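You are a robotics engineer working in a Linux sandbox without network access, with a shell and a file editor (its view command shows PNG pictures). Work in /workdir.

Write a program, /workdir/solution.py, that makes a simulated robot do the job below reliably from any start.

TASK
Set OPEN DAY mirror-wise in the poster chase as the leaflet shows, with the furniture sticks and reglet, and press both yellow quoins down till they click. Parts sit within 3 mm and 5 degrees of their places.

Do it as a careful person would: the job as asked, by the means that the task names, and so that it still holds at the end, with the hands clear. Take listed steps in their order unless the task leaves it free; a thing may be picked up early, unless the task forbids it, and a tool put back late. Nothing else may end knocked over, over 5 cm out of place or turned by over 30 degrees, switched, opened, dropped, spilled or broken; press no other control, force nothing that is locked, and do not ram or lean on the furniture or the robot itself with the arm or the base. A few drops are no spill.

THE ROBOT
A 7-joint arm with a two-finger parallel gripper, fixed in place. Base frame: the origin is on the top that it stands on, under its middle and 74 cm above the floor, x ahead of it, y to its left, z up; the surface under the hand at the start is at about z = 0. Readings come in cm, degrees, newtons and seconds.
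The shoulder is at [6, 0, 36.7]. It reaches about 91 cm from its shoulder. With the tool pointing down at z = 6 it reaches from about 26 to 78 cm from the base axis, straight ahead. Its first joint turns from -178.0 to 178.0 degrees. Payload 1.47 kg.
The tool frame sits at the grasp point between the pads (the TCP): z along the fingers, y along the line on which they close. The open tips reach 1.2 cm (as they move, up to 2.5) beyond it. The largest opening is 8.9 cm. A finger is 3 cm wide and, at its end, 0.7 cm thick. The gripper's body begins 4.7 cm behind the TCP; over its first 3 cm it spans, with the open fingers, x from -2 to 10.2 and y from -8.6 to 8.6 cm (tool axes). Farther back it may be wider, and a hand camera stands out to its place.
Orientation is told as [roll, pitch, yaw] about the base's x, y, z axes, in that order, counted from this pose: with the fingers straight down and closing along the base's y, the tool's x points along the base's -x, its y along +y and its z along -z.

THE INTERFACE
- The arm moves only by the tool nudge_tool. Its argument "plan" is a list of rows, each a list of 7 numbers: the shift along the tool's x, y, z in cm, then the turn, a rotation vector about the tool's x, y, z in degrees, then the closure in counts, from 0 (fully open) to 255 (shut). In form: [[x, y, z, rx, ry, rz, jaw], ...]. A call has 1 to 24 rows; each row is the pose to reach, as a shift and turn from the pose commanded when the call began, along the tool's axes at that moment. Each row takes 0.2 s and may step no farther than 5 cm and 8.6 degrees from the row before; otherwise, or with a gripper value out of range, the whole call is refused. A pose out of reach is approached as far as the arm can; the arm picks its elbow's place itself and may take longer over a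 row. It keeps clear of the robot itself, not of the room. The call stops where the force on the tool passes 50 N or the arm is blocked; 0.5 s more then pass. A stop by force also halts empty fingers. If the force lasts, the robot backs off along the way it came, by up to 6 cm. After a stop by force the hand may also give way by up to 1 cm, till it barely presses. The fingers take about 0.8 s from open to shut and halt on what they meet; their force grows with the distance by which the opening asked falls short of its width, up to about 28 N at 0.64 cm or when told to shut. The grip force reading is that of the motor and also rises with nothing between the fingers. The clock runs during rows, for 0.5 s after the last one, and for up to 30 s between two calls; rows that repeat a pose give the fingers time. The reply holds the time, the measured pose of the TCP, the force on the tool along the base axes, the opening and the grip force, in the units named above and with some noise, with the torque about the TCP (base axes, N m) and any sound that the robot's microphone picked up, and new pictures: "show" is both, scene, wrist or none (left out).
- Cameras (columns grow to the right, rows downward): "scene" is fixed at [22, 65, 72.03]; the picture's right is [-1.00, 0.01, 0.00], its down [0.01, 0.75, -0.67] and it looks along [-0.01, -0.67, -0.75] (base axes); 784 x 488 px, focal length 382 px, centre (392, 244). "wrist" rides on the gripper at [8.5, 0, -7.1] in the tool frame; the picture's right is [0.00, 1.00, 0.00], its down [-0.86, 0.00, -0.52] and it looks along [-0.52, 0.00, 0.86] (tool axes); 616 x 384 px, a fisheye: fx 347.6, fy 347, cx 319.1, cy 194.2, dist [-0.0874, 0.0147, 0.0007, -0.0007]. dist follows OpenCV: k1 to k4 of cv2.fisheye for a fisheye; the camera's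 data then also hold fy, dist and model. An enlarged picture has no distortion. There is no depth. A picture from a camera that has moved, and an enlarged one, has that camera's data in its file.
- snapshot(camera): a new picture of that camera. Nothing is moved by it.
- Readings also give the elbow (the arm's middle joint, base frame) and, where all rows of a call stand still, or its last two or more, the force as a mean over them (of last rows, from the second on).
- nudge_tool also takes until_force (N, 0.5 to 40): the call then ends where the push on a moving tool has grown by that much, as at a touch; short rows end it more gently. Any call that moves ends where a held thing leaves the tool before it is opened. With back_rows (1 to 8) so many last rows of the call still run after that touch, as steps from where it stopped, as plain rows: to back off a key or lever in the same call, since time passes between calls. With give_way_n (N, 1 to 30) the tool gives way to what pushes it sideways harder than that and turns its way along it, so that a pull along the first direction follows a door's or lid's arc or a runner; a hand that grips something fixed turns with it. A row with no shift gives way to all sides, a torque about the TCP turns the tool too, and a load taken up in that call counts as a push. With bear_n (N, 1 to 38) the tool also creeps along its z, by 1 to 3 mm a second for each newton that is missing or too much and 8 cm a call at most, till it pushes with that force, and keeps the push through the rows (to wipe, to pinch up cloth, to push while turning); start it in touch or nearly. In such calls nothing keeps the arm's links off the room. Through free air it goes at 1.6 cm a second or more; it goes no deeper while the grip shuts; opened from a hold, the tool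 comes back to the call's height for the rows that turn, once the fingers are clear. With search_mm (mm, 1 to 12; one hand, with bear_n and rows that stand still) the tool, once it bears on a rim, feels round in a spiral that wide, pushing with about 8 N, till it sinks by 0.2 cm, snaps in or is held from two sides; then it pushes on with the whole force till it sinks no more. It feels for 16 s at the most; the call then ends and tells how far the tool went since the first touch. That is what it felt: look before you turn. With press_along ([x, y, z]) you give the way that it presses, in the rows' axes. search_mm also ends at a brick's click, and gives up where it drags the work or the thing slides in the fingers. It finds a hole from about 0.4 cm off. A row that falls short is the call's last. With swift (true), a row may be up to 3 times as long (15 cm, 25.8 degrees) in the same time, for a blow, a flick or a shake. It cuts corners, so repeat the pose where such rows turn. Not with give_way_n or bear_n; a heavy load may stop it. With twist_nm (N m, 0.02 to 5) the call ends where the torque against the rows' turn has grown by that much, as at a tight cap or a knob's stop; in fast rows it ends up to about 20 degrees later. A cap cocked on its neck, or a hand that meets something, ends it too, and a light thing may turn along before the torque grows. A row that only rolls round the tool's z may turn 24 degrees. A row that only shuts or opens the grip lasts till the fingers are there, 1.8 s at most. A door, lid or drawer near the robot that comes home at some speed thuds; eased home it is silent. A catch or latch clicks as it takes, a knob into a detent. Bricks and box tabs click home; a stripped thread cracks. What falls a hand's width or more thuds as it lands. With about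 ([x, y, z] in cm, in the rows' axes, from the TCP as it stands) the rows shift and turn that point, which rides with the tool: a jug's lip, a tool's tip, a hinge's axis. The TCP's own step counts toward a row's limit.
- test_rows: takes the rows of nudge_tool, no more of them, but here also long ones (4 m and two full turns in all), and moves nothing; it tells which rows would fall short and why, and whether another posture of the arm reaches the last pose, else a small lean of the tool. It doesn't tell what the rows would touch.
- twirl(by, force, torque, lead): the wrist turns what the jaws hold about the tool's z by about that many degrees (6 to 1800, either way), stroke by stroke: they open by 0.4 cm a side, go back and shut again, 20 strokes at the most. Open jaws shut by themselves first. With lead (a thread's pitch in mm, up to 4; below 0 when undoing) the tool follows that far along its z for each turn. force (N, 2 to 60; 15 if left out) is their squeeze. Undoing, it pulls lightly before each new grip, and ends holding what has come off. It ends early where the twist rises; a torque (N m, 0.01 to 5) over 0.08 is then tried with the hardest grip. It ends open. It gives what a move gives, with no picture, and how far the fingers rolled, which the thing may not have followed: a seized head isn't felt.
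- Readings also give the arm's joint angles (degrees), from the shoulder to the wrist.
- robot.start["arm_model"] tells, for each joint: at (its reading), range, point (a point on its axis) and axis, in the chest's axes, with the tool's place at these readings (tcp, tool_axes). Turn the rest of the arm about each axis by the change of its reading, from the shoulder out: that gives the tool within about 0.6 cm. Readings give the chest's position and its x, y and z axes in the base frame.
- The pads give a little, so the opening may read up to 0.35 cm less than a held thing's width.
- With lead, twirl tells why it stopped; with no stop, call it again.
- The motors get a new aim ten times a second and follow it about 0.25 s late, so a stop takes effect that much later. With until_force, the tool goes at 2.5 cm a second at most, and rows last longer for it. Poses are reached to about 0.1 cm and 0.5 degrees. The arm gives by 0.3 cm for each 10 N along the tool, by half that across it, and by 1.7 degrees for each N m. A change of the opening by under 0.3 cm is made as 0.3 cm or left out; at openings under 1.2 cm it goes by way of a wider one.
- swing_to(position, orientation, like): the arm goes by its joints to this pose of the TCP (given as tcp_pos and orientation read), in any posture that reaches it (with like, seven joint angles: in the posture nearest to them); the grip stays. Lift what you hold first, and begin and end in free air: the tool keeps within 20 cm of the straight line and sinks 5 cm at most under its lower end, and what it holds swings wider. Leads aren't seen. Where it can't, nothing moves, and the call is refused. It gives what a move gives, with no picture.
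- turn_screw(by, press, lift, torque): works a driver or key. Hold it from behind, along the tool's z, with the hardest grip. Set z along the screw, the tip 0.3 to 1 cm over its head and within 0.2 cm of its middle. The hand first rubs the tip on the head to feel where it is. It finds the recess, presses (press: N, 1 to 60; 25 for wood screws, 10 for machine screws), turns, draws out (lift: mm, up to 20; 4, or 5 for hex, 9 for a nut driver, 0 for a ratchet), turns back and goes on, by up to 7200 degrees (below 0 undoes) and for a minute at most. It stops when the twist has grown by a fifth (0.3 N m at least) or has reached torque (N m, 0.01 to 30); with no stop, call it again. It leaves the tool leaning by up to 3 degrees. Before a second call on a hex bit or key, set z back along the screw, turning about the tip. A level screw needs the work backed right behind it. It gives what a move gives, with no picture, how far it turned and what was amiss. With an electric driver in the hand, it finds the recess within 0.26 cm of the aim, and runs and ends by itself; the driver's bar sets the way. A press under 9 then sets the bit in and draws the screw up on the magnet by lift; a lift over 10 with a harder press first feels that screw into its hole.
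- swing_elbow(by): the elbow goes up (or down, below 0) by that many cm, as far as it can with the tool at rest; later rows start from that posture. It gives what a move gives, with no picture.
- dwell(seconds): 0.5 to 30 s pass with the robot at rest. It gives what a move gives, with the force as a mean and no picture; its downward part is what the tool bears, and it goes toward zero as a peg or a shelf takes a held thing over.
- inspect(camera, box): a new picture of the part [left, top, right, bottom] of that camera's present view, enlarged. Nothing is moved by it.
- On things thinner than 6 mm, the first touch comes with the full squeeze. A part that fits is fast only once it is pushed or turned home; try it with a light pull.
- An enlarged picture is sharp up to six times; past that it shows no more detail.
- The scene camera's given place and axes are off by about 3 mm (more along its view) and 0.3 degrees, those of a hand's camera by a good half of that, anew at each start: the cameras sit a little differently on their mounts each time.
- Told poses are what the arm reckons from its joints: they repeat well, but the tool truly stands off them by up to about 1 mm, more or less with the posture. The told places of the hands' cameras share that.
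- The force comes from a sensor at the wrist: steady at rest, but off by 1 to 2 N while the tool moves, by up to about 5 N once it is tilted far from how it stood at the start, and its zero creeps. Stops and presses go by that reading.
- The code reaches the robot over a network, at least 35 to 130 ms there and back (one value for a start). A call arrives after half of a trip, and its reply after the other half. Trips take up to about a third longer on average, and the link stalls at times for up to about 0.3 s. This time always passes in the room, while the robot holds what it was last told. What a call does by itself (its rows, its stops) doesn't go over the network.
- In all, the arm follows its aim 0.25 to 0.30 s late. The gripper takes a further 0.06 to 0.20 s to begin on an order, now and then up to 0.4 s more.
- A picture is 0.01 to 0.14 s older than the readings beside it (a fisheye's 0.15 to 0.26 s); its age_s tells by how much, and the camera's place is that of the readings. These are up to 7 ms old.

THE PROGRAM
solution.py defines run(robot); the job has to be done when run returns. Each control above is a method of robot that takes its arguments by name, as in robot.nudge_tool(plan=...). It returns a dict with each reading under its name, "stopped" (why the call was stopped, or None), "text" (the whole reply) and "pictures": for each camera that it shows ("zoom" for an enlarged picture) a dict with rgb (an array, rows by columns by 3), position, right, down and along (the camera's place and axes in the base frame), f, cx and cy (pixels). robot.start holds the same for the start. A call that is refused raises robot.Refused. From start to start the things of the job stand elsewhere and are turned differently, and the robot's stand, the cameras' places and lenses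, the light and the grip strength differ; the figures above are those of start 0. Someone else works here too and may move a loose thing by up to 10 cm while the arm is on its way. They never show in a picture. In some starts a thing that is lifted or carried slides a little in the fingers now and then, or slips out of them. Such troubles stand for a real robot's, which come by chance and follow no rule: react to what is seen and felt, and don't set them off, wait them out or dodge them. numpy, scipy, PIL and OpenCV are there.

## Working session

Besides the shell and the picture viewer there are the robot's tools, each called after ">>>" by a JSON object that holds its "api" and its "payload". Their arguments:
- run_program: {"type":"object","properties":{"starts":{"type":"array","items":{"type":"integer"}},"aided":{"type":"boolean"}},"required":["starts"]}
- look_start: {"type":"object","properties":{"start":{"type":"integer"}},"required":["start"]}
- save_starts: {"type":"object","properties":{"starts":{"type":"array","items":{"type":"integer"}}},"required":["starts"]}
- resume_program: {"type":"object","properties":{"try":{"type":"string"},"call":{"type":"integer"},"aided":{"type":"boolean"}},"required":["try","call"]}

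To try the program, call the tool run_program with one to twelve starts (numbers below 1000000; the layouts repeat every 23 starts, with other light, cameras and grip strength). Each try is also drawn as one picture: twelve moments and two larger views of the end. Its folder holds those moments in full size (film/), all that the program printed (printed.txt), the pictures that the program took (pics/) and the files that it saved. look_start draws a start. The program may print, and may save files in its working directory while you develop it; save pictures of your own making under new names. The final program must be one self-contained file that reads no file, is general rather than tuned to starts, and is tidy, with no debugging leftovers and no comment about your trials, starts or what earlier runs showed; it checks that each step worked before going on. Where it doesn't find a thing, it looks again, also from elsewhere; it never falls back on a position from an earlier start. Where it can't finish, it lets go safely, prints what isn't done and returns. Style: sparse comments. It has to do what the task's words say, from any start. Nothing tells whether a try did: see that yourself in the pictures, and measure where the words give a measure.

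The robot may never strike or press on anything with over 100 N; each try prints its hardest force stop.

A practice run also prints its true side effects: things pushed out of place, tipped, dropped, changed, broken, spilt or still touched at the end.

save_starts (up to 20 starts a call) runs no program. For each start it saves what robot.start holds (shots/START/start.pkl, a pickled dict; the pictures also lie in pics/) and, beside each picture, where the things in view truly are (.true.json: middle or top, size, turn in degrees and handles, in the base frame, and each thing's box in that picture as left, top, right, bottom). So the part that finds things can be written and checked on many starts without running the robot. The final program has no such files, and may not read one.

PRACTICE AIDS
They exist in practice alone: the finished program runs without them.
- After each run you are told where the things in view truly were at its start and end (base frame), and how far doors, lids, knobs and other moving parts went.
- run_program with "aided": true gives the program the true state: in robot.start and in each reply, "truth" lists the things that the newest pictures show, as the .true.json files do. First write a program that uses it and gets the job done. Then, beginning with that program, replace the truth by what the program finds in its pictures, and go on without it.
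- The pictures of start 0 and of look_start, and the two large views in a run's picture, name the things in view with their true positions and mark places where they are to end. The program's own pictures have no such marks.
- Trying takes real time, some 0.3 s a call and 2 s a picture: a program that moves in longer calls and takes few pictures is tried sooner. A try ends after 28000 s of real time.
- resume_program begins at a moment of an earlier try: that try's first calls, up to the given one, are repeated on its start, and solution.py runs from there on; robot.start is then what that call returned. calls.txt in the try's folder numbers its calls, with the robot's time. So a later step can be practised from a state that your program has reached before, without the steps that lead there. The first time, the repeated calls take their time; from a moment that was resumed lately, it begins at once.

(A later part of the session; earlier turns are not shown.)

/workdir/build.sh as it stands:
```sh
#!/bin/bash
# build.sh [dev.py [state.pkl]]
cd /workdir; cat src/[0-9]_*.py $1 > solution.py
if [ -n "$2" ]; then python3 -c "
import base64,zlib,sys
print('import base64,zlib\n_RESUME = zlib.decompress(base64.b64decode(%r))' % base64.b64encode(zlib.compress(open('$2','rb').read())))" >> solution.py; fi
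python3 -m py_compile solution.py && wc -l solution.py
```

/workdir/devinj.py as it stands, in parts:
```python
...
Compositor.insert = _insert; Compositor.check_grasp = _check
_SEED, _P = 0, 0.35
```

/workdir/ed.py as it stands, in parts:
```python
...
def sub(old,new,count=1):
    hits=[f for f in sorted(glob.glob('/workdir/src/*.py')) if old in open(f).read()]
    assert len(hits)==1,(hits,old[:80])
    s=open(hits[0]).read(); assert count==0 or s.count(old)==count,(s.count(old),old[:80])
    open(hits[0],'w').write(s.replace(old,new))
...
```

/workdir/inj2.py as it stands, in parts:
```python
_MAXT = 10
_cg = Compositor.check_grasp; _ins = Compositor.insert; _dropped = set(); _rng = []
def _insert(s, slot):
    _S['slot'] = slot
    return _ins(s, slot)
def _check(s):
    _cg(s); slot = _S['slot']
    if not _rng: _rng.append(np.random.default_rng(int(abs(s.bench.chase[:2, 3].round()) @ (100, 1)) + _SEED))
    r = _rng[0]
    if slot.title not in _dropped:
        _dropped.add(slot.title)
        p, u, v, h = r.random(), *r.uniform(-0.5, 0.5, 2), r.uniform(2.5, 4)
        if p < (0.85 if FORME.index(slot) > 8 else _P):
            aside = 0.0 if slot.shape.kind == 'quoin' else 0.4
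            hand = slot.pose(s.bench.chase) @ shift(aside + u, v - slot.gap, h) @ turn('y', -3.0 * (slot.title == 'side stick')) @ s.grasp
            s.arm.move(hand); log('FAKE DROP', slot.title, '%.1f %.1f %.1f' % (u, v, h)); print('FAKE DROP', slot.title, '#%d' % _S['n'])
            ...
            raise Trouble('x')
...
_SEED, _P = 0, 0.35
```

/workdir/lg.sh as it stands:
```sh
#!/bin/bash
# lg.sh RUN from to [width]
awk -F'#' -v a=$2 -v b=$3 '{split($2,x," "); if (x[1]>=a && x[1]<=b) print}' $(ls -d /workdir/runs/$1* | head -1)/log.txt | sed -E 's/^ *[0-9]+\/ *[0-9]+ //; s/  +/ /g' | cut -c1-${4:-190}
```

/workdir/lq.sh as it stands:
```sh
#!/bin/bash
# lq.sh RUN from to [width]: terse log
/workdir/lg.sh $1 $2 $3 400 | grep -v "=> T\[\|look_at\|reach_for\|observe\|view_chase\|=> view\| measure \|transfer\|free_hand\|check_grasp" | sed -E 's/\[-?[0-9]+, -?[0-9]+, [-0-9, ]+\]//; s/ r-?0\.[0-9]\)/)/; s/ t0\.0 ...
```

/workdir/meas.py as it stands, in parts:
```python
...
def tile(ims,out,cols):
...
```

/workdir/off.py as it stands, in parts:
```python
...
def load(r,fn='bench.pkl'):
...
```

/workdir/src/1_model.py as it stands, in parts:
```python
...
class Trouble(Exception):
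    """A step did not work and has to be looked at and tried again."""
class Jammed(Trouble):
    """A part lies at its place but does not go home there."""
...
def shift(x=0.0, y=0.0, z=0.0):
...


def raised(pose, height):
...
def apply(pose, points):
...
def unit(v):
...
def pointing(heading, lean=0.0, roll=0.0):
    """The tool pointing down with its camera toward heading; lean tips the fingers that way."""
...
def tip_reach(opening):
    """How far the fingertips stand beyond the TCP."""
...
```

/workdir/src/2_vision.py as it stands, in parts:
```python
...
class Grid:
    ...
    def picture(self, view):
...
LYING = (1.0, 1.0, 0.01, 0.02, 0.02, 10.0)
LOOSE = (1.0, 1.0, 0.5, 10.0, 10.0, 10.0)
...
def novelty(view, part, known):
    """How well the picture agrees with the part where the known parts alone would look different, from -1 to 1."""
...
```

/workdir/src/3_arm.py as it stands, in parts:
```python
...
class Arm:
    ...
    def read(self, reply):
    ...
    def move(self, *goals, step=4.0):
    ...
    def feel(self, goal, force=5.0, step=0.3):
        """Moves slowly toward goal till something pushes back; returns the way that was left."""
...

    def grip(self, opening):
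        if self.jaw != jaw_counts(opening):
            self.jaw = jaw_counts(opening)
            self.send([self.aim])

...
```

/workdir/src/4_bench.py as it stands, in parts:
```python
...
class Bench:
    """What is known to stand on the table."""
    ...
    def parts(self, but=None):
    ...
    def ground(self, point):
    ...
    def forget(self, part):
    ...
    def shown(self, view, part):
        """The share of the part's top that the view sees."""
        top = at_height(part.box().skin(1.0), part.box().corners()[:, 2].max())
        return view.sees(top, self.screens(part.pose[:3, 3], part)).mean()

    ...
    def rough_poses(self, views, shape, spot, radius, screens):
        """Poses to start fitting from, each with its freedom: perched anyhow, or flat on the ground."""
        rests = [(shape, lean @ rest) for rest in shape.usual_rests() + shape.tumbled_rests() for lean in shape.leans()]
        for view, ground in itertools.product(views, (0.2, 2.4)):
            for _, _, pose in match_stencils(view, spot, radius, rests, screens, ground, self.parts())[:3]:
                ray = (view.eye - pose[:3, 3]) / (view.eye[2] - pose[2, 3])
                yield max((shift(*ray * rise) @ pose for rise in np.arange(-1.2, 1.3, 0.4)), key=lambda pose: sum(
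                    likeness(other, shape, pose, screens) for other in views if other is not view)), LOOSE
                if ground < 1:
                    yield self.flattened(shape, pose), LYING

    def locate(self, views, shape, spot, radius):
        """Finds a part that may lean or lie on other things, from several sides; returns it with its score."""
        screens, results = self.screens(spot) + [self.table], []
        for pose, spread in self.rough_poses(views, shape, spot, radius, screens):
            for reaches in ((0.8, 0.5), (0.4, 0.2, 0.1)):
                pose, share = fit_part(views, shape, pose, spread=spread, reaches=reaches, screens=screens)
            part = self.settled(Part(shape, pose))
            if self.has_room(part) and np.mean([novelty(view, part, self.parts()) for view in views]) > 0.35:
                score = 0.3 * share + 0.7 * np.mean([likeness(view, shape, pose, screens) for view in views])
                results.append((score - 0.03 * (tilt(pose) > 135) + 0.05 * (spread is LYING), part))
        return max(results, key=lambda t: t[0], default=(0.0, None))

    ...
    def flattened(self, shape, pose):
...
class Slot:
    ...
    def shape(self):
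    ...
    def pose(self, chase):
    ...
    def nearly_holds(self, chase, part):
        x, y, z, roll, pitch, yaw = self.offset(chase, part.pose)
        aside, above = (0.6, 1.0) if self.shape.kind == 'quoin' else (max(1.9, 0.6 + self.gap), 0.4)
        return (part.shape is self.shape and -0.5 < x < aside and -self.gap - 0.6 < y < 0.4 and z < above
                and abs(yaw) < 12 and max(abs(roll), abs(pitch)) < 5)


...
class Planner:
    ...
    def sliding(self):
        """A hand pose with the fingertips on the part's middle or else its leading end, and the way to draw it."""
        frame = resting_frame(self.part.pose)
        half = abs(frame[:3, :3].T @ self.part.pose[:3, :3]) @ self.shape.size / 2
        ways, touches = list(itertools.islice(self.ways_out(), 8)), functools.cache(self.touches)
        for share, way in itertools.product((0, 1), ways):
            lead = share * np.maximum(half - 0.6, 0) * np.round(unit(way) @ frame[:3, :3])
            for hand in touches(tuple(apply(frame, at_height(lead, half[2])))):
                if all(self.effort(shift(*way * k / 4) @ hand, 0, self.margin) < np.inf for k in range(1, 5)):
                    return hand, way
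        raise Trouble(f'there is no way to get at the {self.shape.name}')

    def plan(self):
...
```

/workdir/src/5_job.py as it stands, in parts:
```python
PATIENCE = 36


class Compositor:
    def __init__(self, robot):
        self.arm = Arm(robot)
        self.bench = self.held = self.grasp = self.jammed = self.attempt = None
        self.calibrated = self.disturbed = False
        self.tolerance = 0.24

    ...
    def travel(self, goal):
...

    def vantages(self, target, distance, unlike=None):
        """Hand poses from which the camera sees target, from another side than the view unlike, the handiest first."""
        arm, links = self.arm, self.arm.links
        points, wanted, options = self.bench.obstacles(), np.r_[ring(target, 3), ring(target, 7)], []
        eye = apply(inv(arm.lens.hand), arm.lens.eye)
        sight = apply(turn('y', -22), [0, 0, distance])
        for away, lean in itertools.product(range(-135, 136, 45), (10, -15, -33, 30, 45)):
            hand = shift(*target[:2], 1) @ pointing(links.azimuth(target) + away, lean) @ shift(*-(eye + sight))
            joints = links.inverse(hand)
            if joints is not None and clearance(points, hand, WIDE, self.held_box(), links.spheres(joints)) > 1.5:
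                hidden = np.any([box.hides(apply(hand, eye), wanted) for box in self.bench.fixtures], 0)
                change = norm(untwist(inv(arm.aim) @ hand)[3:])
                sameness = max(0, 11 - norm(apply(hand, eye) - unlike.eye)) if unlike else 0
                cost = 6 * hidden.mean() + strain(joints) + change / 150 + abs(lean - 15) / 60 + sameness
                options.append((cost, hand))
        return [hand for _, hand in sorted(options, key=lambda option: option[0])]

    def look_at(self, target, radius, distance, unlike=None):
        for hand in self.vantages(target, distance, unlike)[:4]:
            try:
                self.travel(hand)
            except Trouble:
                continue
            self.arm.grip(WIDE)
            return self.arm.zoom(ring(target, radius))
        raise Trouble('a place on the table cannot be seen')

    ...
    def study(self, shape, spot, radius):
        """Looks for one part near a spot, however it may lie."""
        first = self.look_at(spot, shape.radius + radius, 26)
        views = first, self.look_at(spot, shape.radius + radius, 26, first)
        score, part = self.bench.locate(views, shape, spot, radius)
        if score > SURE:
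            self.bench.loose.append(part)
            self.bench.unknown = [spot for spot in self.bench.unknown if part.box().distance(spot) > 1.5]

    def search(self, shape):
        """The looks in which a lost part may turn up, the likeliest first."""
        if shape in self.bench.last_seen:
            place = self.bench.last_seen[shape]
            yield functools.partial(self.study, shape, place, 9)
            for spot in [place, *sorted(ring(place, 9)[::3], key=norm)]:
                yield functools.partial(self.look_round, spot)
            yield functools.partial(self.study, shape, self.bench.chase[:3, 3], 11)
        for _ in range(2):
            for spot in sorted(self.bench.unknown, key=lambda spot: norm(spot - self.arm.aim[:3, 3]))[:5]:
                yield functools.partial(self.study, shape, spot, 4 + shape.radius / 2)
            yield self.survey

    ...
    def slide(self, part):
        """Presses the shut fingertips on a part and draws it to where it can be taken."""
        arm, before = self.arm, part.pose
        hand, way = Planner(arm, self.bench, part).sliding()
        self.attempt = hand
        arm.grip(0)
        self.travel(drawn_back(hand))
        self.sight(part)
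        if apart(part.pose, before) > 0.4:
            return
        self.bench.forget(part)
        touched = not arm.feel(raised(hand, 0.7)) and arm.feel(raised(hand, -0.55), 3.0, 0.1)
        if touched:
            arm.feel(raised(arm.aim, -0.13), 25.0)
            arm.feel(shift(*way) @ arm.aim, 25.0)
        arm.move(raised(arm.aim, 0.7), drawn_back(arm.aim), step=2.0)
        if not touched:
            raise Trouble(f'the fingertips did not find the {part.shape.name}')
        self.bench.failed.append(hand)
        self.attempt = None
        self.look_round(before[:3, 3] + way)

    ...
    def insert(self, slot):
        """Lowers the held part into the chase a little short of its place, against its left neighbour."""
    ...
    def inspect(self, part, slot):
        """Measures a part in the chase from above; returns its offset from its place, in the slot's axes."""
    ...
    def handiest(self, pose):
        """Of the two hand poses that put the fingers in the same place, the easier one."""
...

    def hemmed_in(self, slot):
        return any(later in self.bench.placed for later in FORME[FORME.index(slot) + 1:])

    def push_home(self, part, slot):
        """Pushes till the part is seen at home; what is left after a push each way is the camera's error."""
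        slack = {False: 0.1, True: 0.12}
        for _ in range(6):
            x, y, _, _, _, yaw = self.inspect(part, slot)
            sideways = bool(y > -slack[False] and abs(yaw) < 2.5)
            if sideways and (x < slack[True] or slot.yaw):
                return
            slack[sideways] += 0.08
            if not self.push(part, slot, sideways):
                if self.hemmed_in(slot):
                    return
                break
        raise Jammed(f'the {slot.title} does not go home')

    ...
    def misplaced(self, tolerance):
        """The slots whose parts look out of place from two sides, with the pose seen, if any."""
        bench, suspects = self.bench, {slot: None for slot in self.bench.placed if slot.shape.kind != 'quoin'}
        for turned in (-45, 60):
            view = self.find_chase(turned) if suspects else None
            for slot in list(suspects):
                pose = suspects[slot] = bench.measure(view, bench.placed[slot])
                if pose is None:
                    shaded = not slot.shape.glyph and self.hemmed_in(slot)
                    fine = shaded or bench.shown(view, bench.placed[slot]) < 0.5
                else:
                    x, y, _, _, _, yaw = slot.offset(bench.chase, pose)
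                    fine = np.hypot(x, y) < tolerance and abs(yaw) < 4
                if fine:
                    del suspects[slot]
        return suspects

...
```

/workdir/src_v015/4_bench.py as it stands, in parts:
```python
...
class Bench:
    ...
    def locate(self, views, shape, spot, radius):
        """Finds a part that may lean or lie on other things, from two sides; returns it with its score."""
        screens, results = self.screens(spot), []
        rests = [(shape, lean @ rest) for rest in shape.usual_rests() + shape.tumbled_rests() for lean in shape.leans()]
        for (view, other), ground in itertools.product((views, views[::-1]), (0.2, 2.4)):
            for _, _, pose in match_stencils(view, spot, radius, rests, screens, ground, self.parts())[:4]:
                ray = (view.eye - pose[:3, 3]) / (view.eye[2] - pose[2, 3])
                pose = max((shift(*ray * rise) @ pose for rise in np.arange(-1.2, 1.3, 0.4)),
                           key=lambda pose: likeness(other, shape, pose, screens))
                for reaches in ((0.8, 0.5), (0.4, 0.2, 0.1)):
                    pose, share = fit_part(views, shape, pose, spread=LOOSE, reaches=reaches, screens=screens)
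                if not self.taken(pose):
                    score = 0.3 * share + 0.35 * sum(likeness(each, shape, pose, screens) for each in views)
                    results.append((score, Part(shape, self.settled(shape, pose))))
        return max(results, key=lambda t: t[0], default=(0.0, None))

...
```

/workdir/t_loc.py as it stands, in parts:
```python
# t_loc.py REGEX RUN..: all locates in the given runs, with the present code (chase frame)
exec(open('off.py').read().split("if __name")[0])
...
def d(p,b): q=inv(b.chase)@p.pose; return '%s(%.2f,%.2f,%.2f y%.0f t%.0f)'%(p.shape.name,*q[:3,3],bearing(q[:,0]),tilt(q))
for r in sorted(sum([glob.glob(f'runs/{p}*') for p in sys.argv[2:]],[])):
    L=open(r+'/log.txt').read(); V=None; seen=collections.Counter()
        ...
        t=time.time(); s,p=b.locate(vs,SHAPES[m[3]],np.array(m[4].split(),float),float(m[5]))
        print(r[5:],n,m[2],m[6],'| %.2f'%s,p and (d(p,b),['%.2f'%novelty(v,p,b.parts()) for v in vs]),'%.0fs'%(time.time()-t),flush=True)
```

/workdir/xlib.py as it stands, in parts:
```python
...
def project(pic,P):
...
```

```bash
cd /workdir && cat > e1.py <<'EOF'
import sys; sys.path.insert(0,'/workdir')
from ed import *
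sub('''        """Poses to start fitting from, each with its freedom: perched anyhow, or flat on the ground."""
''','''        """Poses to start fitting from: found in one view, then moved along its sight line to suit the others."""
''')
sub('''for other in views if other is not view)), LOOSE
                if ground < 1:
                    yield self.flattened(shape, pose), LYING
''','''for other in views if other is not view))
''')
sub('for pose, spread in self.rough_poses(','for pose in self.rough_poses(')
sub('pose, spread=spread, reaches=reaches, screens=screens)','pose, spread=LOOSE, reaches=reaches, screens=screens)')
sub(' + 0.05 * (spread is LYING), part))',', part))')
sub('''        x, y, z, roll, pitch, yaw = self.offset(chase, part.pose)
        aside, above = (0.6, 1.0) if self.shape.kind == 'quoin' else (max(1.9, 0.6 + self.gap), 0.4)
        return (part.shape is self.shape and -0.5 < x < aside and -self.gap - 0.6 < y < 0.4 and z < above
                and abs(yaw) < 12 and max(abs(roll), abs(pitch)) < 5)
''','''        """Whether pushing will do. Shade hides how a stick lies in a narrow channel, so that is felt later."""
        x, y, z, roll, pitch, yaw = self.offset(chase, part.pose)
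        aside, above = (0.6, 1.0) if self.shape.kind == 'quoin' else (max(1.9, 0.6 + self.gap), 0.4)
        level = self.narrow or z < above and max(abs(roll), abs(pitch)) < 5
        return part.shape is self.shape and -0.5 < x < aside and -self.gap - 0.6 < y < 0.4 and abs(yaw) < 12 and level
''')
sub('''        raise Trouble(f'there is no way to get at the {self.shape.name}')
''','''        self.bench.forget(self.part)
        raise Trouble(f'there is no way to get at the {self.shape.name}')
''')
sub('''    def vantages(self, target, distance, unlike=None):
        """Hand poses from which the camera sees target, from another side than the view unlike, the handiest first."""
''','''    def vantages(self, target, distance, unlike=()):
        """Hand poses from which the camera sees target, from another side than the views unlike, the handiest first."""
''')
sub('max(0, 11 - norm(apply(hand, eye) - unlike.eye)) if unlike else 0','max(0, 11 - parallax(apply(hand, eye), unlike)) if unlike else 0')
sub('def look_at(self, target, radius, distance, unlike=None):','def look_at(self, target, radius, distance, unlike=()):')
sub('''PATIENCE = 36

''','''PATIENCE = 36


def parallax(eye, views):
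    """How far an eye lies from that of one view, or from the line through those of two."""
    offset, line = eye - views[0].eye, unit(views[-1].eye - views[0].eye)
    return norm(offset - (offset @ line) * line)

''')
sub('''        first = self.look_at(spot, shape.radius + radius, 26)
        views = first, self.look_at(spot, shape.radius + radius, 26, first)
''','''        views = []
        for _ in range(3):
            views.append(self.look_at(spot, shape.radius + radius, 26, views))
''')
sub('''            yield functools.partial(self.study, shape, self.bench.chase[:3, 3], 11)
''','''            yield functools.partial(self.study, shape, self.bench.chase[:3, 3], 11)
            yield self.review
''')
sub('shaded = not slot.shape.glyph and self.hemmed_in(slot)','shaded = not slot.shape.glyph and not slot.narrow and self.hemmed_in(slot)')
sub('''        touched = not arm.feel(raised(hand, 0.7)) and arm.feel(raised(hand, -0.55), 3.0, 0.1)
        if touched:
            arm.feel(raised(arm.aim, -0.13), 25.0)
            arm.feel(shift(*way) @ arm.aim, 25.0)
        arm.move(''','''        touched = not arm.feel(raised(hand, 0.7)) and arm.drag(raised(hand, -0.55), way, 25.0)
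        arm.move(''')
sub('''    def grip(self, opening):
''','''    def drag(self, lowest, way, force):
        """Presses the fingertips on what lies over lowest and draws it along; False if nothing is felt there."""
        if not self.feel(lowest, 3.0, 0.1):
            return False
        self.feel(raised(self.aim, -0.13), 25.0)
        self.feel(shift(*way) @ self.aim, force)
        return True

    def grip(self, opening):
''')
sub('''    def hemmed_in(self, slot):
''','''    def tamp(self, part, slot):
        """Feels that a stick lies on the floor of its channel; if no finger fits behind it, draws it in by its top."""
        arm, frame = self.arm, slot.pose(self.bench.chase)
        x, y, *_ = self.inspect(part, slot)
        top = self.handiest(frame @ shift(x, y - 0.45, part.shape.top + tip_reach(0)) @ pointing(0))
        arm.grip(0)
        self.travel(raised(top, 3.5))
        perched = arm.feel(raised(top, 0.3), 4.0, 0.25)
        if not perched and y < -0.35:
            arm.drag(raised(top, -0.35), -(y + 0.05) * frame[:3, 1], 12.0)
        arm.move(raised(arm.aim, 4))
        if perched:
            raise Jammed(f'the {slot.title} does not lie flat')

    def hemmed_in(self, slot):
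''')
sub('''        slack = {False: 0.1, True: 0.12}
''','''        slack = {False: 0.1, True: 0.12}
        if slot.narrow:
            self.tamp(part, slot)
''')
EOF
python3 e1.py && ./build.sh && awk 'length>120' src/*.py; cat ed.py
```

```text
2180 solution.py
import glob
def sub(old,new,count=1):
    hits=[f for f in sorted(glob.glob('/workdir/src/*.py')) if old in open(f).read()]
    assert len(hits)==1,(hits,old[:80])
    s=open(hits[0]).read(); assert count==0 or s.count(old)==count,(s.count(old),old[:80])
    open(hits[0],'w').write(s.replace(old,new))
def between(a,b,new):
    hits=[f for f in sorted(glob.glob('/workdir/src/*.py')) if a in open(f).read()]
    assert len(hits)==1,(hits,a)
    s=open(hits[0]).read(); assert s.count(a)==1,a; i=s.index(a); j=s.index(b,i+1) if b else len(s)
    open(hits[0],'w').write(s[:i]+new+s[j:])
```

```bash
cd /workdir && sed -i 's/_SEED, _P = 0, 0.35/_SEED, _P = 0, 0.1/' inj2.py && cat dev.py inj2.py > devinj.py && ./build.sh devinj.py
```

```text
2312 solution.py
```

>>> {"api": "run_program", "payload": {"starts": [2,5,17,55,13,7]}}

```text
start 2: the program ran to its end; ended at 1060 s after 713 calls; force stops 0; side effects: none; picture: runs/031_start2/film.png
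truly, at the start (base frame, cm): poster chase middle [39.4, -19.8, 1.0], turned 135.0 degrees; letter o block middle [56.4, -26.2, 1.2], turned -19.0 degrees; letter p block middle [56.0, -47.8, 1.2], turned 62.0 degrees; letter e block middle [74.5, -42.3, 1.2], turned 54.0 degrees; letter n block middle [52.8, -9.5, 1.2], turned -3.0 degrees; letter d block middle [23.9, -30.0, 1.2], turned -56.0 degrees; letter a block middle [42.8, -56.6, 1.2], turned -55.0 degrees; letter y block middle [41.1, -43.6, 1.2], turned -21.0 degrees; short furniture stick middle [20.0, 10.8, 0.8], turned -167.0 degrees; short furniture stick middle [25.0, -2.1, 0.8], turned 22.0 degrees; thin reglet middle [11.6, -18.2, 0.8], turned 118.0 degrees; long furniture stick middle [19.0, -11.6, 0.8], turned 129.0 degrees; long quoin middle [34.0, 6.3, 0.6], turned -169.0 degrees; short quoin middle [42.7, -4.1, 0.6], turned -146.0 degrees; letter b block middle [45.2, -36.8, 1.2], turned 139.0 degrees
truly, at the end (base frame, cm): poster chase middle [39.4, -19.8, 1.0], turned 135.0 degrees; letter o block middle [34.4, -20.1, 1.6], turned -45.0 degrees; letter p block middle [36.9, -22.5, 1.6], turned 135.0 degrees; letter e block middle [39.1, -24.7, 1.6], turned 135.0 degrees; letter n block middle [41.4, -27.0, 1.6], turned -45.0 degrees; letter d block middle [38.8, -16.1, 1.6], turned 135.0 degrees; letter a block middle [41.9, -19.2, 1.6], turned 135.0 degrees; letter y block middle [45.2, -22.5, 1.6], turned 135.0 degrees; short furniture stick middle [35.5, -25.9, 1.2], turned 135.0 degrees; short furniture stick middle [44.4, -16.9, 1.2], turned -45.0 degrees; thin reglet middle [39.9, -21.4, 1.2], turned 135.0 degrees; long furniture stick middle [35.1, -15.6, 1.2], turned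 -135.0 degrees; long quoin middle [45.5, -15.7, 1.5], turned -45.0 degrees; short quoin middle [34.0, -14.5, 1.5], turned 135.0 degrees; letter b block middle [45.2, -36.8, 1.2], turned 139.0 degrees; leaflet middle [11.8, -40.6, 13.3], turned 140.0 degrees
the P is not where it was; looking again
FAKE DROP foot stick #430
x; looking again
FAKE DROP side stick #503
x; looking again
FAKE DROP long quoin #587
x; looking again
FAKE DROP short quoin #654
x; looking again
OPEN DAY is set and locked
done 13/13, clock 1060, real 1332, calls 713

start 5: the program ran to its end; ended at 1317 s after 868 calls; force stops 0; side effects: none; picture: runs/031_start5/film.png
truly, at the start (base frame, cm): poster chase middle [49.9, 5.5, 1.0], turned 0.0 degrees; letter o block middle [36.5, 24.2, 1.2], turned 142.0 degrees; letter p block middle [24.0, -2.3, 1.2], turned -94.0 degrees; letter e block middle [60.1, -10.3, 1.2], turned -96.0 degrees; letter n block middle [67.0, -1.4, 1.2], turned -69.0 degrees; letter d block middle [20.7, 21.9, 1.2], turned 149.0 degrees; letter a block middle [32.8, -5.1, 1.2], turned 42.0 degrees; letter y block middle [44.6, 27.0, 1.2], turned 30.0 degrees; short furniture stick middle [83.5, -10.7, 0.8], turned 164.0 degrees; short furniture stick middle [56.1, 21.4, 0.8], turned -156.0 degrees; thin reglet middle [68.9, 24.6, 0.8], turned 59.0 degrees; long furniture stick middle [71.0, 13.0, 0.8], turned 12.0 degrees; long quoin middle [69.5, -8.2, 0.6], turned -148.0 degrees; short quoin middle [83.5, 2.2, 0.6], turned -69.0 degrees; letter b block middle [32.0, 14.1, 1.2], turned 4.0 degrees; letter v block middle [15.6, -3.5, 1.2], turned 2.0 degrees
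truly, at the end (base frame, cm): poster chase middle [49.9, 5.5, 1.0], turned 0.0 degrees; letter o block middle [53.2, 9.2, 1.6], turned -180.0 degrees; letter p block middle [49.7, 9.2, 1.6], turned 0.0 degrees; letter e block middle [46.7, 9.2, 1.6], turned 0.0 degrees; letter n block middle [43.4, 9.2, 1.6], turned 0.0 degrees; letter d block middle [53.0, 3.3, 1.6], turned 0.0 degrees; letter a block middle [48.5, 3.3, 1.6], turned 0.0 degrees; letter y block middle [43.9, 3.3, 1.6], turned 0.0 degrees; short furniture stick middle [48.4, -0.1, 1.2], turned 0.0 degrees; short furniture stick middle [48.3, 12.5, 1.2], turned -180.0 degrees; thin reglet middle [48.4, 6.2, 1.2], turned 0.0 degrees; long furniture stick middle [55.9, 5.5, 1.2], turned 90.0 degrees; long quoin middle [48.4, -1.7, 1.5], turned -180.0 degrees; short quoin middle [57.5, 5.5, 1.5], turned -180.0 degrees; letter b block middle [32.0, 14.1, 1.2], turned 4.0 degrees; leaflet middle [51.6, 43.4, 13.3], turned -1.0 degrees
FAKE DROP letter D #347
x; looking again
FAKE DROP foot stick #457
x; looking again
the fingers did not get hold of the long stick; looking again
FAKE DROP side stick #532
x; looking again
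the side stick does not lie flat; looking again
FAKE DROP long quoin #666
x; looking again
FAKE DROP short quoin #785
x; looking again
OPEN DAY is set and locked
done 13/13, clock 1317, real 1651, calls 868

start 17: the program ran to its end; ended at 1357 s after 828 calls; force stops 0; side effects: none; picture: runs/031_start17/film.png
truly, at the start (base frame, cm): poster chase middle [33.2, 31.8, 1.0], turned -135.0 degrees; letter o block middle [53.1, 53.1, 1.2], turned -108.0 degrees; letter p block middle [60.9, 44.3, 1.2], turned 156.0 degrees; letter e block middle [56.9, 64.7, 1.2], turned -60.0 degrees; letter n block middle [34.6, 57.1, 1.2], turned -60.0 degrees; letter d block middle [73.7, 39.3, 1.2], turned -173.0 degrees; letter a block middle [29.5, 49.4, 1.2], turned 59.0 degrees; letter y block middle [39.9, 52.2, 1.2], turned 144.0 degrees; short furniture stick middle [15.2, 31.6, 0.8], turned 132.0 degrees; short furniture stick middle [20.6, 40.2, 0.8], turned -140.0 degrees; thin reglet middle [16.8, 8.7, 0.8], turned -135.0 degrees; long furniture stick middle [44.3, 19.2, 0.8], turned -161.0 degrees; long quoin middle [30.0, 15.1, 0.6], turned -43.0 degrees; short quoin middle [7.4, 24.0, 0.6], turned -171.0 degrees; leaflet middle [59.3, 7.6, 13.3], turned -138.0 degrees; letter b block middle [51.0, 38.1, 1.2], turned -131.0 degrees
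truly, at the end (base frame, cm): poster chase middle [33.2, 31.8, 1.0], turned -135.0 degrees; letter o block middle [33.5, 26.9, 1.6], turned -135.0 degrees; letter p block middle [35.9, 29.3, 1.6], turned -135.0 degrees; letter e block middle [38.1, 31.5, 1.6], turned -135.0 degrees; letter n block middle [40.4, 33.8, 1.6], turned -135.0 degrees; letter d block middle [29.5, 31.2, 1.6], turned -135.0 degrees; letter a block middle [32.6, 34.4, 1.6], turned -135.0 degrees; letter y block middle [35.9, 37.6, 1.6], turned -135.0 degrees; short furniture stick middle [30.4, 36.8, 1.2], turned 45.0 degrees; short furniture stick middle [39.3, 27.9, 1.2], turned -135.0 degrees; thin reglet middle [34.8, 32.4, 1.2], turned 45.0 degrees; long furniture stick middle [28.9, 27.5, 1.2], turned -44.0 degrees; long quoin middle [29.2, 38.0, 1.5], turned -135.0 degrees; short quoin middle [28.0, 26.6, 2.5], turned -134.0 degrees; letter b block middle [51.0, 38.1, 1.2], turned -131.0 degrees; leaflet middle [59.3, 7.6, 13.3], turned -138.0 degrees
truly, parts that move: proof press carriage slides from 0 (shut) to 600 (open) mm: 0 at the start, 0 to 0 on the way, 0 at the end; proof press roller turns from 0 (shut) to 360 (open) degrees: 0 at the start, 0 to 0 on the way, 0 at the end; proof press bearing slides from 0 (shut) to 8 (open) mm: -0 at the start, -0 to -0 on the way, -0 at the end
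FAKE DROP letter N #86
x; looking again
FAKE DROP letter E #191
x; looking again
stopped in row 4: the held thing left the tool; the commanded pose is now the measured one; looking again
FAKE DROP foot stick #497
x; looking again
FAKE DROP side stick #554
x; looking again
FAKE DROP short quoin #686
x; looking again
there is no way to get at the short quoin; looking again
there is no way to get at the short quoin; looking again
there is no way to get at the short quoin; looking again
there is no way to get at the short quoin; looking again
there is no way to get at the short quoin; looking again
there is no way to get at the short quoin; looking again
there is no way to get at the short quoin; looking again
there is no way to get at the short quoin; looking again
there is no way to get at the short quoin; looking again
not done: short quoin
too many troubles
done 12/13, clock 1357, real 1818, calls 828

start 55: the program ran to its end; ended at 1196 s after 753 calls; force stops 0; side effects: none; picture: runs/031_start55/film.png
truly, at the start (base frame, cm): poster chase middle [49.0, 4.9, 1.0], turned 89.0 degrees; letter o block middle [42.4, 22.2, 1.2], turned 95.0 degrees; letter p block middle [65.1, -2.9, 1.2], turned -147.0 degrees; letter e block middle [72.7, 13.8, 1.2], turned 109.0 degrees; letter n block middle [74.9, 4.6, 1.2], turned 75.0 degrees; letter d block middle [85.5, 12.3, 1.2], turned 140.0 degrees; letter a block middle [68.9, 32.3, 1.2], turned 92.0 degrees; letter y block middle [49.2, 34.3, 1.2], turned 158.0 degrees; short furniture stick middle [26.5, 24.7, 0.8], turned 110.0 degrees; short furniture stick middle [34.2, 20.8, 0.8], turned -76.0 degrees; thin reglet middle [21.5, 13.6, 0.8], turned -174.0 degrees; long furniture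 stick middle [29.0, 2.9, 0.8], turned -101.0 degrees; long quoin middle [57.7, 21.1, 0.6], turned -86.0 degrees; short quoin middle [13.8, 29.0, 0.6], turned -61.0 degrees; letter b block middle [63.0, 10.9, 1.2], turned -176.0 degrees
truly, at the end (base frame, cm): poster chase middle [49.0, 4.9, 1.0], turned 89.0 degrees; letter o block middle [45.3, 8.3, 1.6], turned 89.0 degrees; letter p block middle [45.3, 4.8, 1.6], turned 89.0 degrees; letter e block middle [45.3, 1.7, 1.6], turned 89.0 degrees; letter n block middle [45.2, -1.5, 1.6], turned -91.0 degrees; letter d block middle [51.3, 7.9, 1.6], turned 89.0 degrees; letter a block middle [51.2, 3.5, 1.6], turned 89.0 degrees; letter y block middle [51.1, -1.2, 1.6], turned 89.0 degrees; short furniture stick middle [41.9, 3.4, 1.2], turned 89.0 degrees; short furniture stick middle [54.6, 3.3, 1.2], turned -91.0 degrees; thin reglet middle [48.2, 3.4, 1.2], turned -91.0 degrees; long furniture stick middle [49.1, 11.0, 1.2], turned 180.0 degrees; long quoin middle [56.2, 3.3, 1.5], turned 89.0 degrees; short quoin middle [49.1, 12.5, 1.5], turned -91.0 degrees; letter b block middle [63.0, 10.9, 1.2], turned -176.0 degrees; leaflet middle [46.7, -18.2, 13.3], turned 179.0 degrees
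truly, parts that move: proof press carriage slides from 0 (shut) to 600 (open) mm: 0 at the start, 0 to 0 on the way, 0 at the end; proof press roller turns from 0 (shut) to 360 (open) degrees: 0 at the start, 0 to 0 on the way, 0 at the end
FAKE DROP head stick #57
x; looking again
the N is not where it was; looking again
FAKE DROP letter N #129
x; looking again
FAKE DROP letter O #230
x; looking again
FAKE DROP letter A #362
x; looking again
FAKE DROP foot stick #459
x; looking again
FAKE DROP side stick #516
x; looking again
FAKE DROP long quoin #576
x; looking again
there is no way to get at the long quoin; looking again
FAKE DROP short quoin #693
x; looking again
OPEN DAY is set and locked
done 13/13, clock 1196, real 1573, calls 753

start 13: the program ran to its end; ended at 1197 s after 775 calls; force stops 0; side effects: none; picture: runs/031_start13/film.png
truly, at the start (base frame, cm): poster chase middle [34.2, -32.2, 1.0], turned 137.0 degrees; letter o block middle [55.5, -65.2, 1.2], turned 85.0 degrees; letter p block middle [49.6, -49.6, 1.2], turned -36.0 degrees; letter e block middle [36.6, -63.2, 1.2], turned 168.0 degrees; letter n block middle [44.8, -56.2, 1.2], turned 11.0 degrees; letter d block middle [54.9, -37.2, 1.2], turned 90.0 degrees; letter a block middle [31.8, -10.6, 1.2], turned 146.0 degrees; letter y block middle [27.8, -56.4, 1.2], turned 75.0 degrees; short furniture stick middle [19.5, -10.7, 0.8], turned 164.0 degrees; short furniture stick middle [2.4, -24.5, 0.8], turned 33.0 degrees; thin reglet middle [18.0, 2.5, 0.8], turned -35.0 degrees; long furniture stick middle [14.8, -42.6, 0.8], turned -46.0 degrees; long quoin middle [26.9, -18.8, 0.6], turned -134.0 degrees; short quoin middle [16.5, -21.9, 0.6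], turned -106.0 degrees; leaflet middle [5.4, -59.8, 13.3], turned 134.0 degrees; relief ink tin middle [-29.0, -30.4, 2.8], turned 120.0 degrees
truly, at the end (base frame, cm): poster chase middle [34.2, -32.3, 1.0], turned 137.0 degrees; letter o block middle [29.2, -32.7, 1.6], turned -43.0 degrees; letter p block middle [31.7, -35.1, 1.6], turned 137.0 degrees; letter e block middle [34.0, -37.1, 1.6], turned 137.0 degrees; letter n block middle [36.4, -39.4, 1.6], turned -43.0 degrees; letter d block middle [33.5, -28.5, 1.6], turned 137.0 degrees; letter a block middle [36.7, -31.6, 1.6], turned 137.0 degrees; letter y block middle [40.1, -34.7, 1.6], turned 137.0 degrees; short furniture stick middle [30.5, -38.4, 1.2], turned 137.0 degrees; short furniture stick middle [39.1, -29.2, 1.2], turned 137.0 degrees; thin reglet middle [34.8, -33.8, 1.2], turned 137.0 degrees; long furniture stick middle [29.8, -28.2, 1.2], turned -133.0 degrees; long quoin middle [40.2, -28.0, 1.5], turned -43.0 degrees; short quoin middle [28.6, -27.1, 1.5], turned -43.0 degrees; letter b block middle [38.1, -51.0, 1.2], turned 139.0 degrees; letter v block middle [62.2, -50.1, 1.2], turned 137.0 degrees
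truly, parts that move: proof press carriage slides from 0 (shut) to 600 (open) mm: 0 at the start, 0 to 0 on the way, 0 at the end
stopped in row 4: the held thing left the tool; the commanded pose is now the measured one; looking again
stopped in row 4: the held thing left the tool; the commanded pose is now the measured one; looking again
FAKE DROP foot stick #433
x; looking again
FAKE DROP side stick #484
x; looking again
the side stick does not lie flat; looking again
FAKE DROP long quoin #618
x; looking again
there is no way to get at the long quoin; looking again
there is no way to get at the long quoin; looking again
the long quoin is not where it was; looking again
FAKE DROP short quoin #716
x; looking again
OPEN DAY is set and locked
done 13/13, clock 1196, real 1533, calls 775

start 7: the program ran to its end; ended at 1128 s after 717 calls; force stops 0; side effects: none; picture: runs/031_start7/film.png
truly, at the start (base frame, cm): poster chase middle [40.5, 14.5, 1.0], turned 179.0 degrees; letter o block middle [74.0, 8.2, 1.2], turned 143.0 degrees; letter p block middle [84.5, 22.7, 1.2], turned 172.0 degrees; letter e block middle [65.5, 20.5, 1.2], turned -28.0 degrees; letter n block middle [53.8, -2.0, 1.2], turned 80.0 degrees; letter d block middle [84.1, 4.9, 1.2], turned -141.0 degrees; letter a block middle [45.4, 29.4, 1.2], turned -99.0 degrees; letter y block middle [57.2, 21.6, 1.2], turned 170.0 degrees; short furniture stick middle [19.9, 16.0, 0.8], turned -127.0 degrees; short furniture stick middle [25.8, -5.1, 0.8], turned -65.0 degrees; thin reglet middle [42.1, -3.2, 0.8], turned -149.0 degrees; long furniture stick middle [19.4, -0.9, 0.8], turned 88.0 degrees; long quoin middle [10.7, 25.3, 0.6], turned -74.0 degrees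; short quoin middle [26.5, 30.9, 0.6], turned -42.0 degrees; leaflet middle [41.0, -23.4, 13.3], turned 180.0 degrees; letter b block middle [58.0, 5.9, 1.2], turned -176.0 degrees
truly, at the end (base frame, cm): poster chase middle [40.5, 14.5, 1.0], turned 179.0 degrees; letter o block middle [37.1, 10.9, 1.6], turned 179.0 degrees; letter p block middle [40.6, 10.8, 1.6], turned 179.0 degrees; letter e block middle [43.6, 10.8, 1.6], turned 179.0 degrees; letter n block middle [46.9, 10.7, 1.6], turned -1.0 degrees; letter d block middle [37.5, 16.8, 1.6], turned 179.0 degrees; letter a block middle [42.0, 16.7, 1.6], turned 179.0 degrees; letter y block middle [46.6, 16.6, 1.6], turned 179.0 degrees; short furniture stick middle [42.2, 20.1, 1.2], turned 179.0 degrees; short furniture stick middle [41.9, 7.5, 1.2], turned -1.0 degrees; thin reglet middle [42.0, 13.8, 1.2], turned 179.0 degrees; long furniture stick middle [34.5, 14.7, 1.2], turned 89.0 degrees; long quoin middle [42.2, 21.7, 1.5], turned -1.0 degrees; short quoin middle [32.9, 14.7, 1.5], turned -1.0 degrees; letter b block middle [58.0, 5.9, 1.2], turned -176.0 degrees; leaflet middle [41.0, -23.4, 13.3], turned 180.0 degrees
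truly, parts that move: proof press carriage slides from 0 (shut) to 600 (open) mm: 0 at the start, 0 to 0 on the way, 0 at the end; proof press roller turns from 0 (shut) to 360 (open) degrees: 0 at the start, 0 to 0 on the way, 0 at the end
FAKE DROP reglet #242
x; looking again
FAKE DROP foot stick #412
x; looking again
FAKE DROP long quoin #570
x; looking again
FAKE DROP short quoin #656
x; looking again
there is no way to get at the short quoin; looking again
OPEN DAY is set and locked
done 13/13, clock 1128, real 1398, calls 717
```

```bash
cd /workdir && python3 t_j.py 031_start17 031_start55 031_start13 031_start7 031_start5 031_start2 | cut -c1-150; ./lq.sh 031_start17 686 730 | grep -v "swing\|nudge" | cut -c1-190 | head -60
```

```text
031_start17 510 view 128 0.78 short stick [-1.39 -5.65  1.43] y-133.9 t8.4
031_start17 567 view 142 0.82 long stick [6.29 0.05 1.31] y-44.4 t1.4
031_start17 699 view 169 0.80 short quoin [ 7.33 -0.03  1.99] h-44.0 l-1.1 r66.1
031_start17 719 view 175 0.77 short quoin [7.43 0.01 2.1 ] h-41.6 l-3.8 r71.6
031_start17 736 view 182 0.73 short quoin [ 7.43 -0.07  2.15] h-42.2 l-4.0 r68.6
031_start17 747 view 187 0.76 short quoin [ 7.48 -0.1   2.15] h-44.5 l0.1 r68.8
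031_start17 758 view 192 0.78 short quoin [ 7.35 -0.07  2.08] h-41.5 l-3.9 r68.0
031_start17 769 view 197 0.78 short quoin [ 7.39 -0.04  2.03] h-44.4 l-0.1 r68.1
031_start17 780 view 202 0.71 short quoin [ 7.43 -0.07  2.19] h-44.9 l0.1 r68.7
031_start17 791 view 207 0.74 short quoin [ 7.49 -0.02  2.13] h-46.2 l2.3 r69.1
031_start17 802 view 212 0.70 short quoin [ 7.45 -0.08  2.05] h-44.1 l-0.6 r68.7
031_start17 813 view 217 0.76 short quoin [ 7.48 -0.07  2.14] h-43.2 l-1.9 r68.9
031_start17 824 view 222 0.75 short quoin [ 7.55 -0.1   2.09] h-43.4 l-1.5 r69.4
031_start55 70 view 24 0.90 short stick [-0.7   5.63  1.2 ] y90.5 t0.0
031_start55 472 view 115 0.62 short stick [-1.23 -6.07  1.49] y87.2 t3.4
031_start55 480 view 119 0.83 short stick [-1.12 -5.98  1.2 ] y-92.1 t0.0
031_start55 529 view 131 0.74 long stick [ 6.67 -0.06  2.07] y0.7 t7.1
031_start55 589 view 145 0.73 long quoin [-1.67 -6.95  2.2 ] h86.8 l-12.7 r10.2
031_start55 602 view 151 0.75 long quoin [-1.57 -6.86  2.77] h-96.9 l15.0 r8.4
031_start55 706 view 173 0.81 short quoin [8.68 0.73 2.72] y165.5 t85.8
031_start13 446 view 102 0.77 short stick [-0.95 -6.01  1.2 ] y138.4 t0.0
031_start13 497 view 115 0.78 long stick [6.29 0.23 2.1 ] y46.0 t13.5
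031_start13 512 view 120 0.83 long stick [6.2  0.27 2.05] y-134.0 t4.9
031_start13 631 view 145 0.74 long quoin [-1.44 -7.3   1.61] y136.5 t10.5
031_start13 653 view 155 0.71 long quoin [-1.44 -7.09  2.44] h136.9 l-0.4 r33.4
031_start13 729 view 172 0.76 short quoin [ 7.6  -0.26  2.13] y48.6 t22.1
031_start7 255 view 59 0.90 reglet [-0.6  -1.52  1.2 ] y178.5 t0.0
031_start7 425 view 95 0.84 short stick [-0.65 -5.83  1.21] y176.7 t0.0
031_start7 583 view 125 0.81 long quoin [-1.41 -7.37  2.3 ] y-1.2 t57.5
031_start7 669 view 144 0.76 short quoin [ 7.76 -0.03  1.57] y-91.6 t10.7
031_start7 682 view 150 0.74 short quoin [7.42 0.03 2.43] h-91.4 l-0.9 r39.3
031_start7 705 view 157 0.73 short quoin [7.7  0.1  1.45] y-92.1 t0.0
031_start5 470 view 102 0.78 short stick [-1.12 -5.94  1.2 ] y0.4 t0.0
031_start5 545 view 119 0.80 long stick [6.21 0.66 2.11] y-90.4 t7.1
031_start5 560 view 124 0.84 long stick [6.1  0.72 2.03] y89.6 t7.2
031_start5 679 view 149 0.83 long quoin [-1.71 -6.65  2.45] h4.8 l-10.7 r68.2
031_start5 798 view 173 0.71 short quoin [ 7.41 -0.    2.05] h91.7 l-23.8 r2.5
031_start2 443 view 96 0.80 short stick [-0.72 -5.67  1.52] y134.6 t5.5
031_start2 516 view 112 0.79 long stick [ 6.68 -0.1   1.2 ] y45.5 t0.0
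031_start2 600 view 131 0.75 long quoin [-1.42 -7.04  1.45] y134.9 t0.0
031_start2 667 view 146 0.78 short quoin [ 7.8  -0.26  1.95] y-133.4 t18.3
#686 FAKE DROP short quoin 0.3 -0.4 3.0
#689 !! TROUBLE x
#689 recover 
#690 . dwell 0 H(27.69,26.05,10.29 h134.9) w 0.0  
#690 find_chase 
#693 fit [ 0.01 0.06 -0. -0. 0. 0.03] 0.61
#693 study short quoin [27.69 26.05 10.31] 9
#699 locate [view169 view170 view171] short quoin [27.69 26.05 10.31] 9
#699 locate => [0.80 short quoinH(27.91,26.67,1.99 h-44.0 l-1.1 r66.1)]
#699 look_round [27.69 26.05 10.31]
#701 advance 
#701 pick short quoinH(27.91,26.67,1.99 h-44.0 l-1.1 r66.1) short quoin
#701 !! TROUBLE there is no room to take the short quoin
#701 slide short quoinH(27.91,26.67,1.99 h-44.0 l-1.1 r66.1)
#703 sight short quoinH(27.91,26.67,1.99 h-44.0 l-1.1 r66.1)
#710 look_round [18.25 24.08 1.99]
#713 advance 
#713 study short quoin [27.78 26.59 2.01] 9
#719 locate [view175 view176 view177] short quoin [27.78 26.59 2.01] 9
#719 locate => [0.77 short quoinH(27.87,26.57,2.10 h-41.6 l-3.8 r71.6)]
#719 advance 
#719 pick short quoinH(27.87,26.57,2.10 h-41.6 l-3.8 r71.6) short quoin
#721 sight short quoinH(27.87,26.57,2.10 h-41.6 l-3.8 r71.6)
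#723 sight short quoinH(27.89,26.56,2.06 h-42.3 l-3.5 r69.7)
#724 !! TROUBLE there is no room to take the short quoin
#724 slide short quoinH(27.79,26.58,2.04 h-42.6 l-2.9 r67.7)
#724 !! TROUBLE there is no way to get at the short quoin
#724 recover 
#725 . dwell 0 H(28.25,26.76,7.64 h44.3 l5.2 r-1.0) w 5.98  
#725 find_chase 
#728 fit [-0.01 0. -0. -0. 0. 0. ] 0.64
#728 look_round [28.26 26.88 4.65]
#730 study short quoin [33.15 31.84 -0. ] 11
```

```bash
cd /workdir && python3 - <<'EOF'
exec(open('off.py').read().split("if __name")[0])
V=views('031_start17'); b=load('031_start17').bench
ims=[]
for i in (169,170,171,175,176,177):
    v=V[i]; p=v.project(apply(b.chase,[7.5,0,2])); r=int(4*v.picture['f']/norm(v.eye-apply(b.chase,[7.5,0,2])))
    x,y=p.astype(int); ims.append(cv2.resize(cv2.getRectSubPix(v.picture['rgb'],(2*r,2*r),(float(x),float(y))),(330,330),interpolation=cv2.INTER_CUBIC))
tile(ims,'my/a.png',3)
EOF
```

```text
(no output)
```

View /workdir/my/a.png

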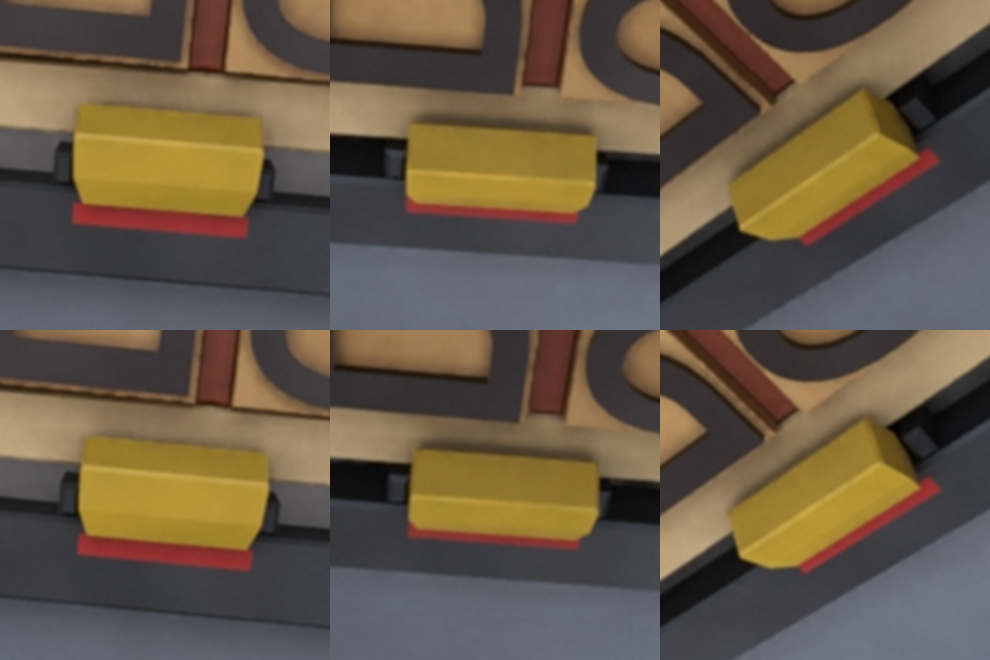

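```bash
cd /workdir && cat > t_set.py <<'EOF'
src=open('t_loc.py').read()
a,b_=src.split("for r in sorted")
exec(a)
_s=Bench.settled; RAW={}
def settled(s,part,but=None):
    r=_s(s,part,but); RAW[id(r)]=(part,r); return r
Bench.settled=settled
exec("for r in sorted"+b_.replace("['%.2f'%novelty(v,p,b.parts()) for v in vs]","'raw',d(RAW[id(p)][0],b)").replace("m[2],m[6],","").replace(">4",">2"))
EOF
(OMP_NUM_THREADS=1 timeout 550 python3 -u t_set.py 'quoin|long' 031_start17 031_start13 031_start2 > my/s1.txt &
OMP_NUM_THREADS=1 timeout 550 python3 -u t_set.py 'quoin|long' 031_start5 031_start7 > my/s2.txt; wait); cat my/s1.txt my/s2.txt
```

```text
031_start13 497 | 0.78 ('long stick(6.26,0.21,2.10 y-91 t16)', 'raw', 'long stick(6.26,0.21,2.15 y-91 t16)') 13s
031_start13 512 | 0.00 None 5s
031_start13 631 | 0.73 ('long quoin(-1.42,-7.29,1.58 y-0 t11)', 'raw', 'long quoin(-1.42,-7.29,1.78 y-0 t11)') 9s
031_start13 653 | 0.69 ('long quoin(-1.42,-7.06,2.40 y-4 t150)', 'raw', 'long quoin(-1.42,-7.06,2.40 y-4 t150)') 10s
031_start13 729 | 0.77 ('short quoin(7.62,-0.20,2.14 y-88 t22)', 'raw', 'short quoin(7.62,-0.20,2.24 y-88 t22)') 7s
031_start17 567 | 0.83 ('long stick(6.32,0.01,1.29 y-89 t2)', 'raw', 'long stick(6.32,0.01,1.64 y-89 t2)') 13s
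031_start17 699 | 0.80 ('short quoin(7.37,0.00,2.08 y89 t114)', 'raw', 'short quoin(7.37,0.00,2.28 y89 t114)') 8s
031_start17 719 | 0.76 ('short quoin(7.45,-0.01,2.10 y90 t109)', 'raw', 'short quoin(7.45,-0.01,2.10 y90 t109)') 8s
031_start2 516 | 0.77 ('long stick(6.73,-0.11,0.98 y-90 t2)', 'raw', 'long stick(6.73,-0.11,1.33 y-90 t2)') 12s
031_start2 600 | 0.76 ('long quoin(-1.46,-6.98,1.45 y-0 t0)', 'raw', 'long quoin(-1.46,-6.98,1.52 y-0 t1)') 9s
031_start2 667 | 0.79 ('short quoin(7.72,-0.24,2.01 y-88 t21)', 'raw', 'short quoin(7.72,-0.24,2.01 y-88 t21)') 7s
031_start5 545 | 0.79 ('long stick(6.29,0.56,2.11 y-91 t7)', 'raw', 'long stick(6.29,0.56,2.21 y-91 t7)') 12s
031_start5 560 | 0.00 None 0s
031_start5 679 | 0.82 ('long quoin(-1.74,-6.67,2.43 y-5 t111)', 'raw', 'long quoin(-1.74,-6.67,2.53 y-5 t111)') 9s
031_start5 798 | 0.72 ('short quoin(7.44,-0.18,1.90 y-89 t22)', 'raw', 'short quoin(7.44,-0.18,1.90 y-89 t22)') 7s
031_start55 529 | 0.74 ('long stick(6.60,-0.11,2.06 y91 t7)', 'raw', 'long stick(6.60,-0.11,2.11 y91 t7)') 11s
031_start55 589 | 0.71 ('long quoin(-1.62,-6.99,2.14 y-5 t164)', 'raw', 'long quoin(-1.62,-6.99,2.49 y-5 t164)') 8s
031_start55 602 | 0.76 ('long quoin(-1.75,-6.85,2.29 y-4 t167)', 'raw', 'long quoin(-1.75,-6.85,2.39 y-4 t167)') 10s
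031_start55 706 | 0.82 ('short quoin(8.61,0.74,2.76 y76 t86)', 'raw', 'short quoin(8.61,0.74,2.86 y76 t86)') 7s
031_start7 583 | 0.80 ('long quoin(-1.38,-7.41,2.28 y180 t59)', 'raw', 'long quoin(-1.38,-7.41,2.28 y180 t59)') 9s
031_start7 669 | 0.75 ('short quoin(7.74,0.07,1.57 y90 t13)', 'raw', 'short quoin(7.74,0.07,1.77 y90 t13)') 8s
031_start7 682 | 0.72 ('short quoin(7.38,0.03,2.44 y84 t144)', 'raw', 'short quoin(7.38,0.03,2.44 y84 t144)') 8s
```

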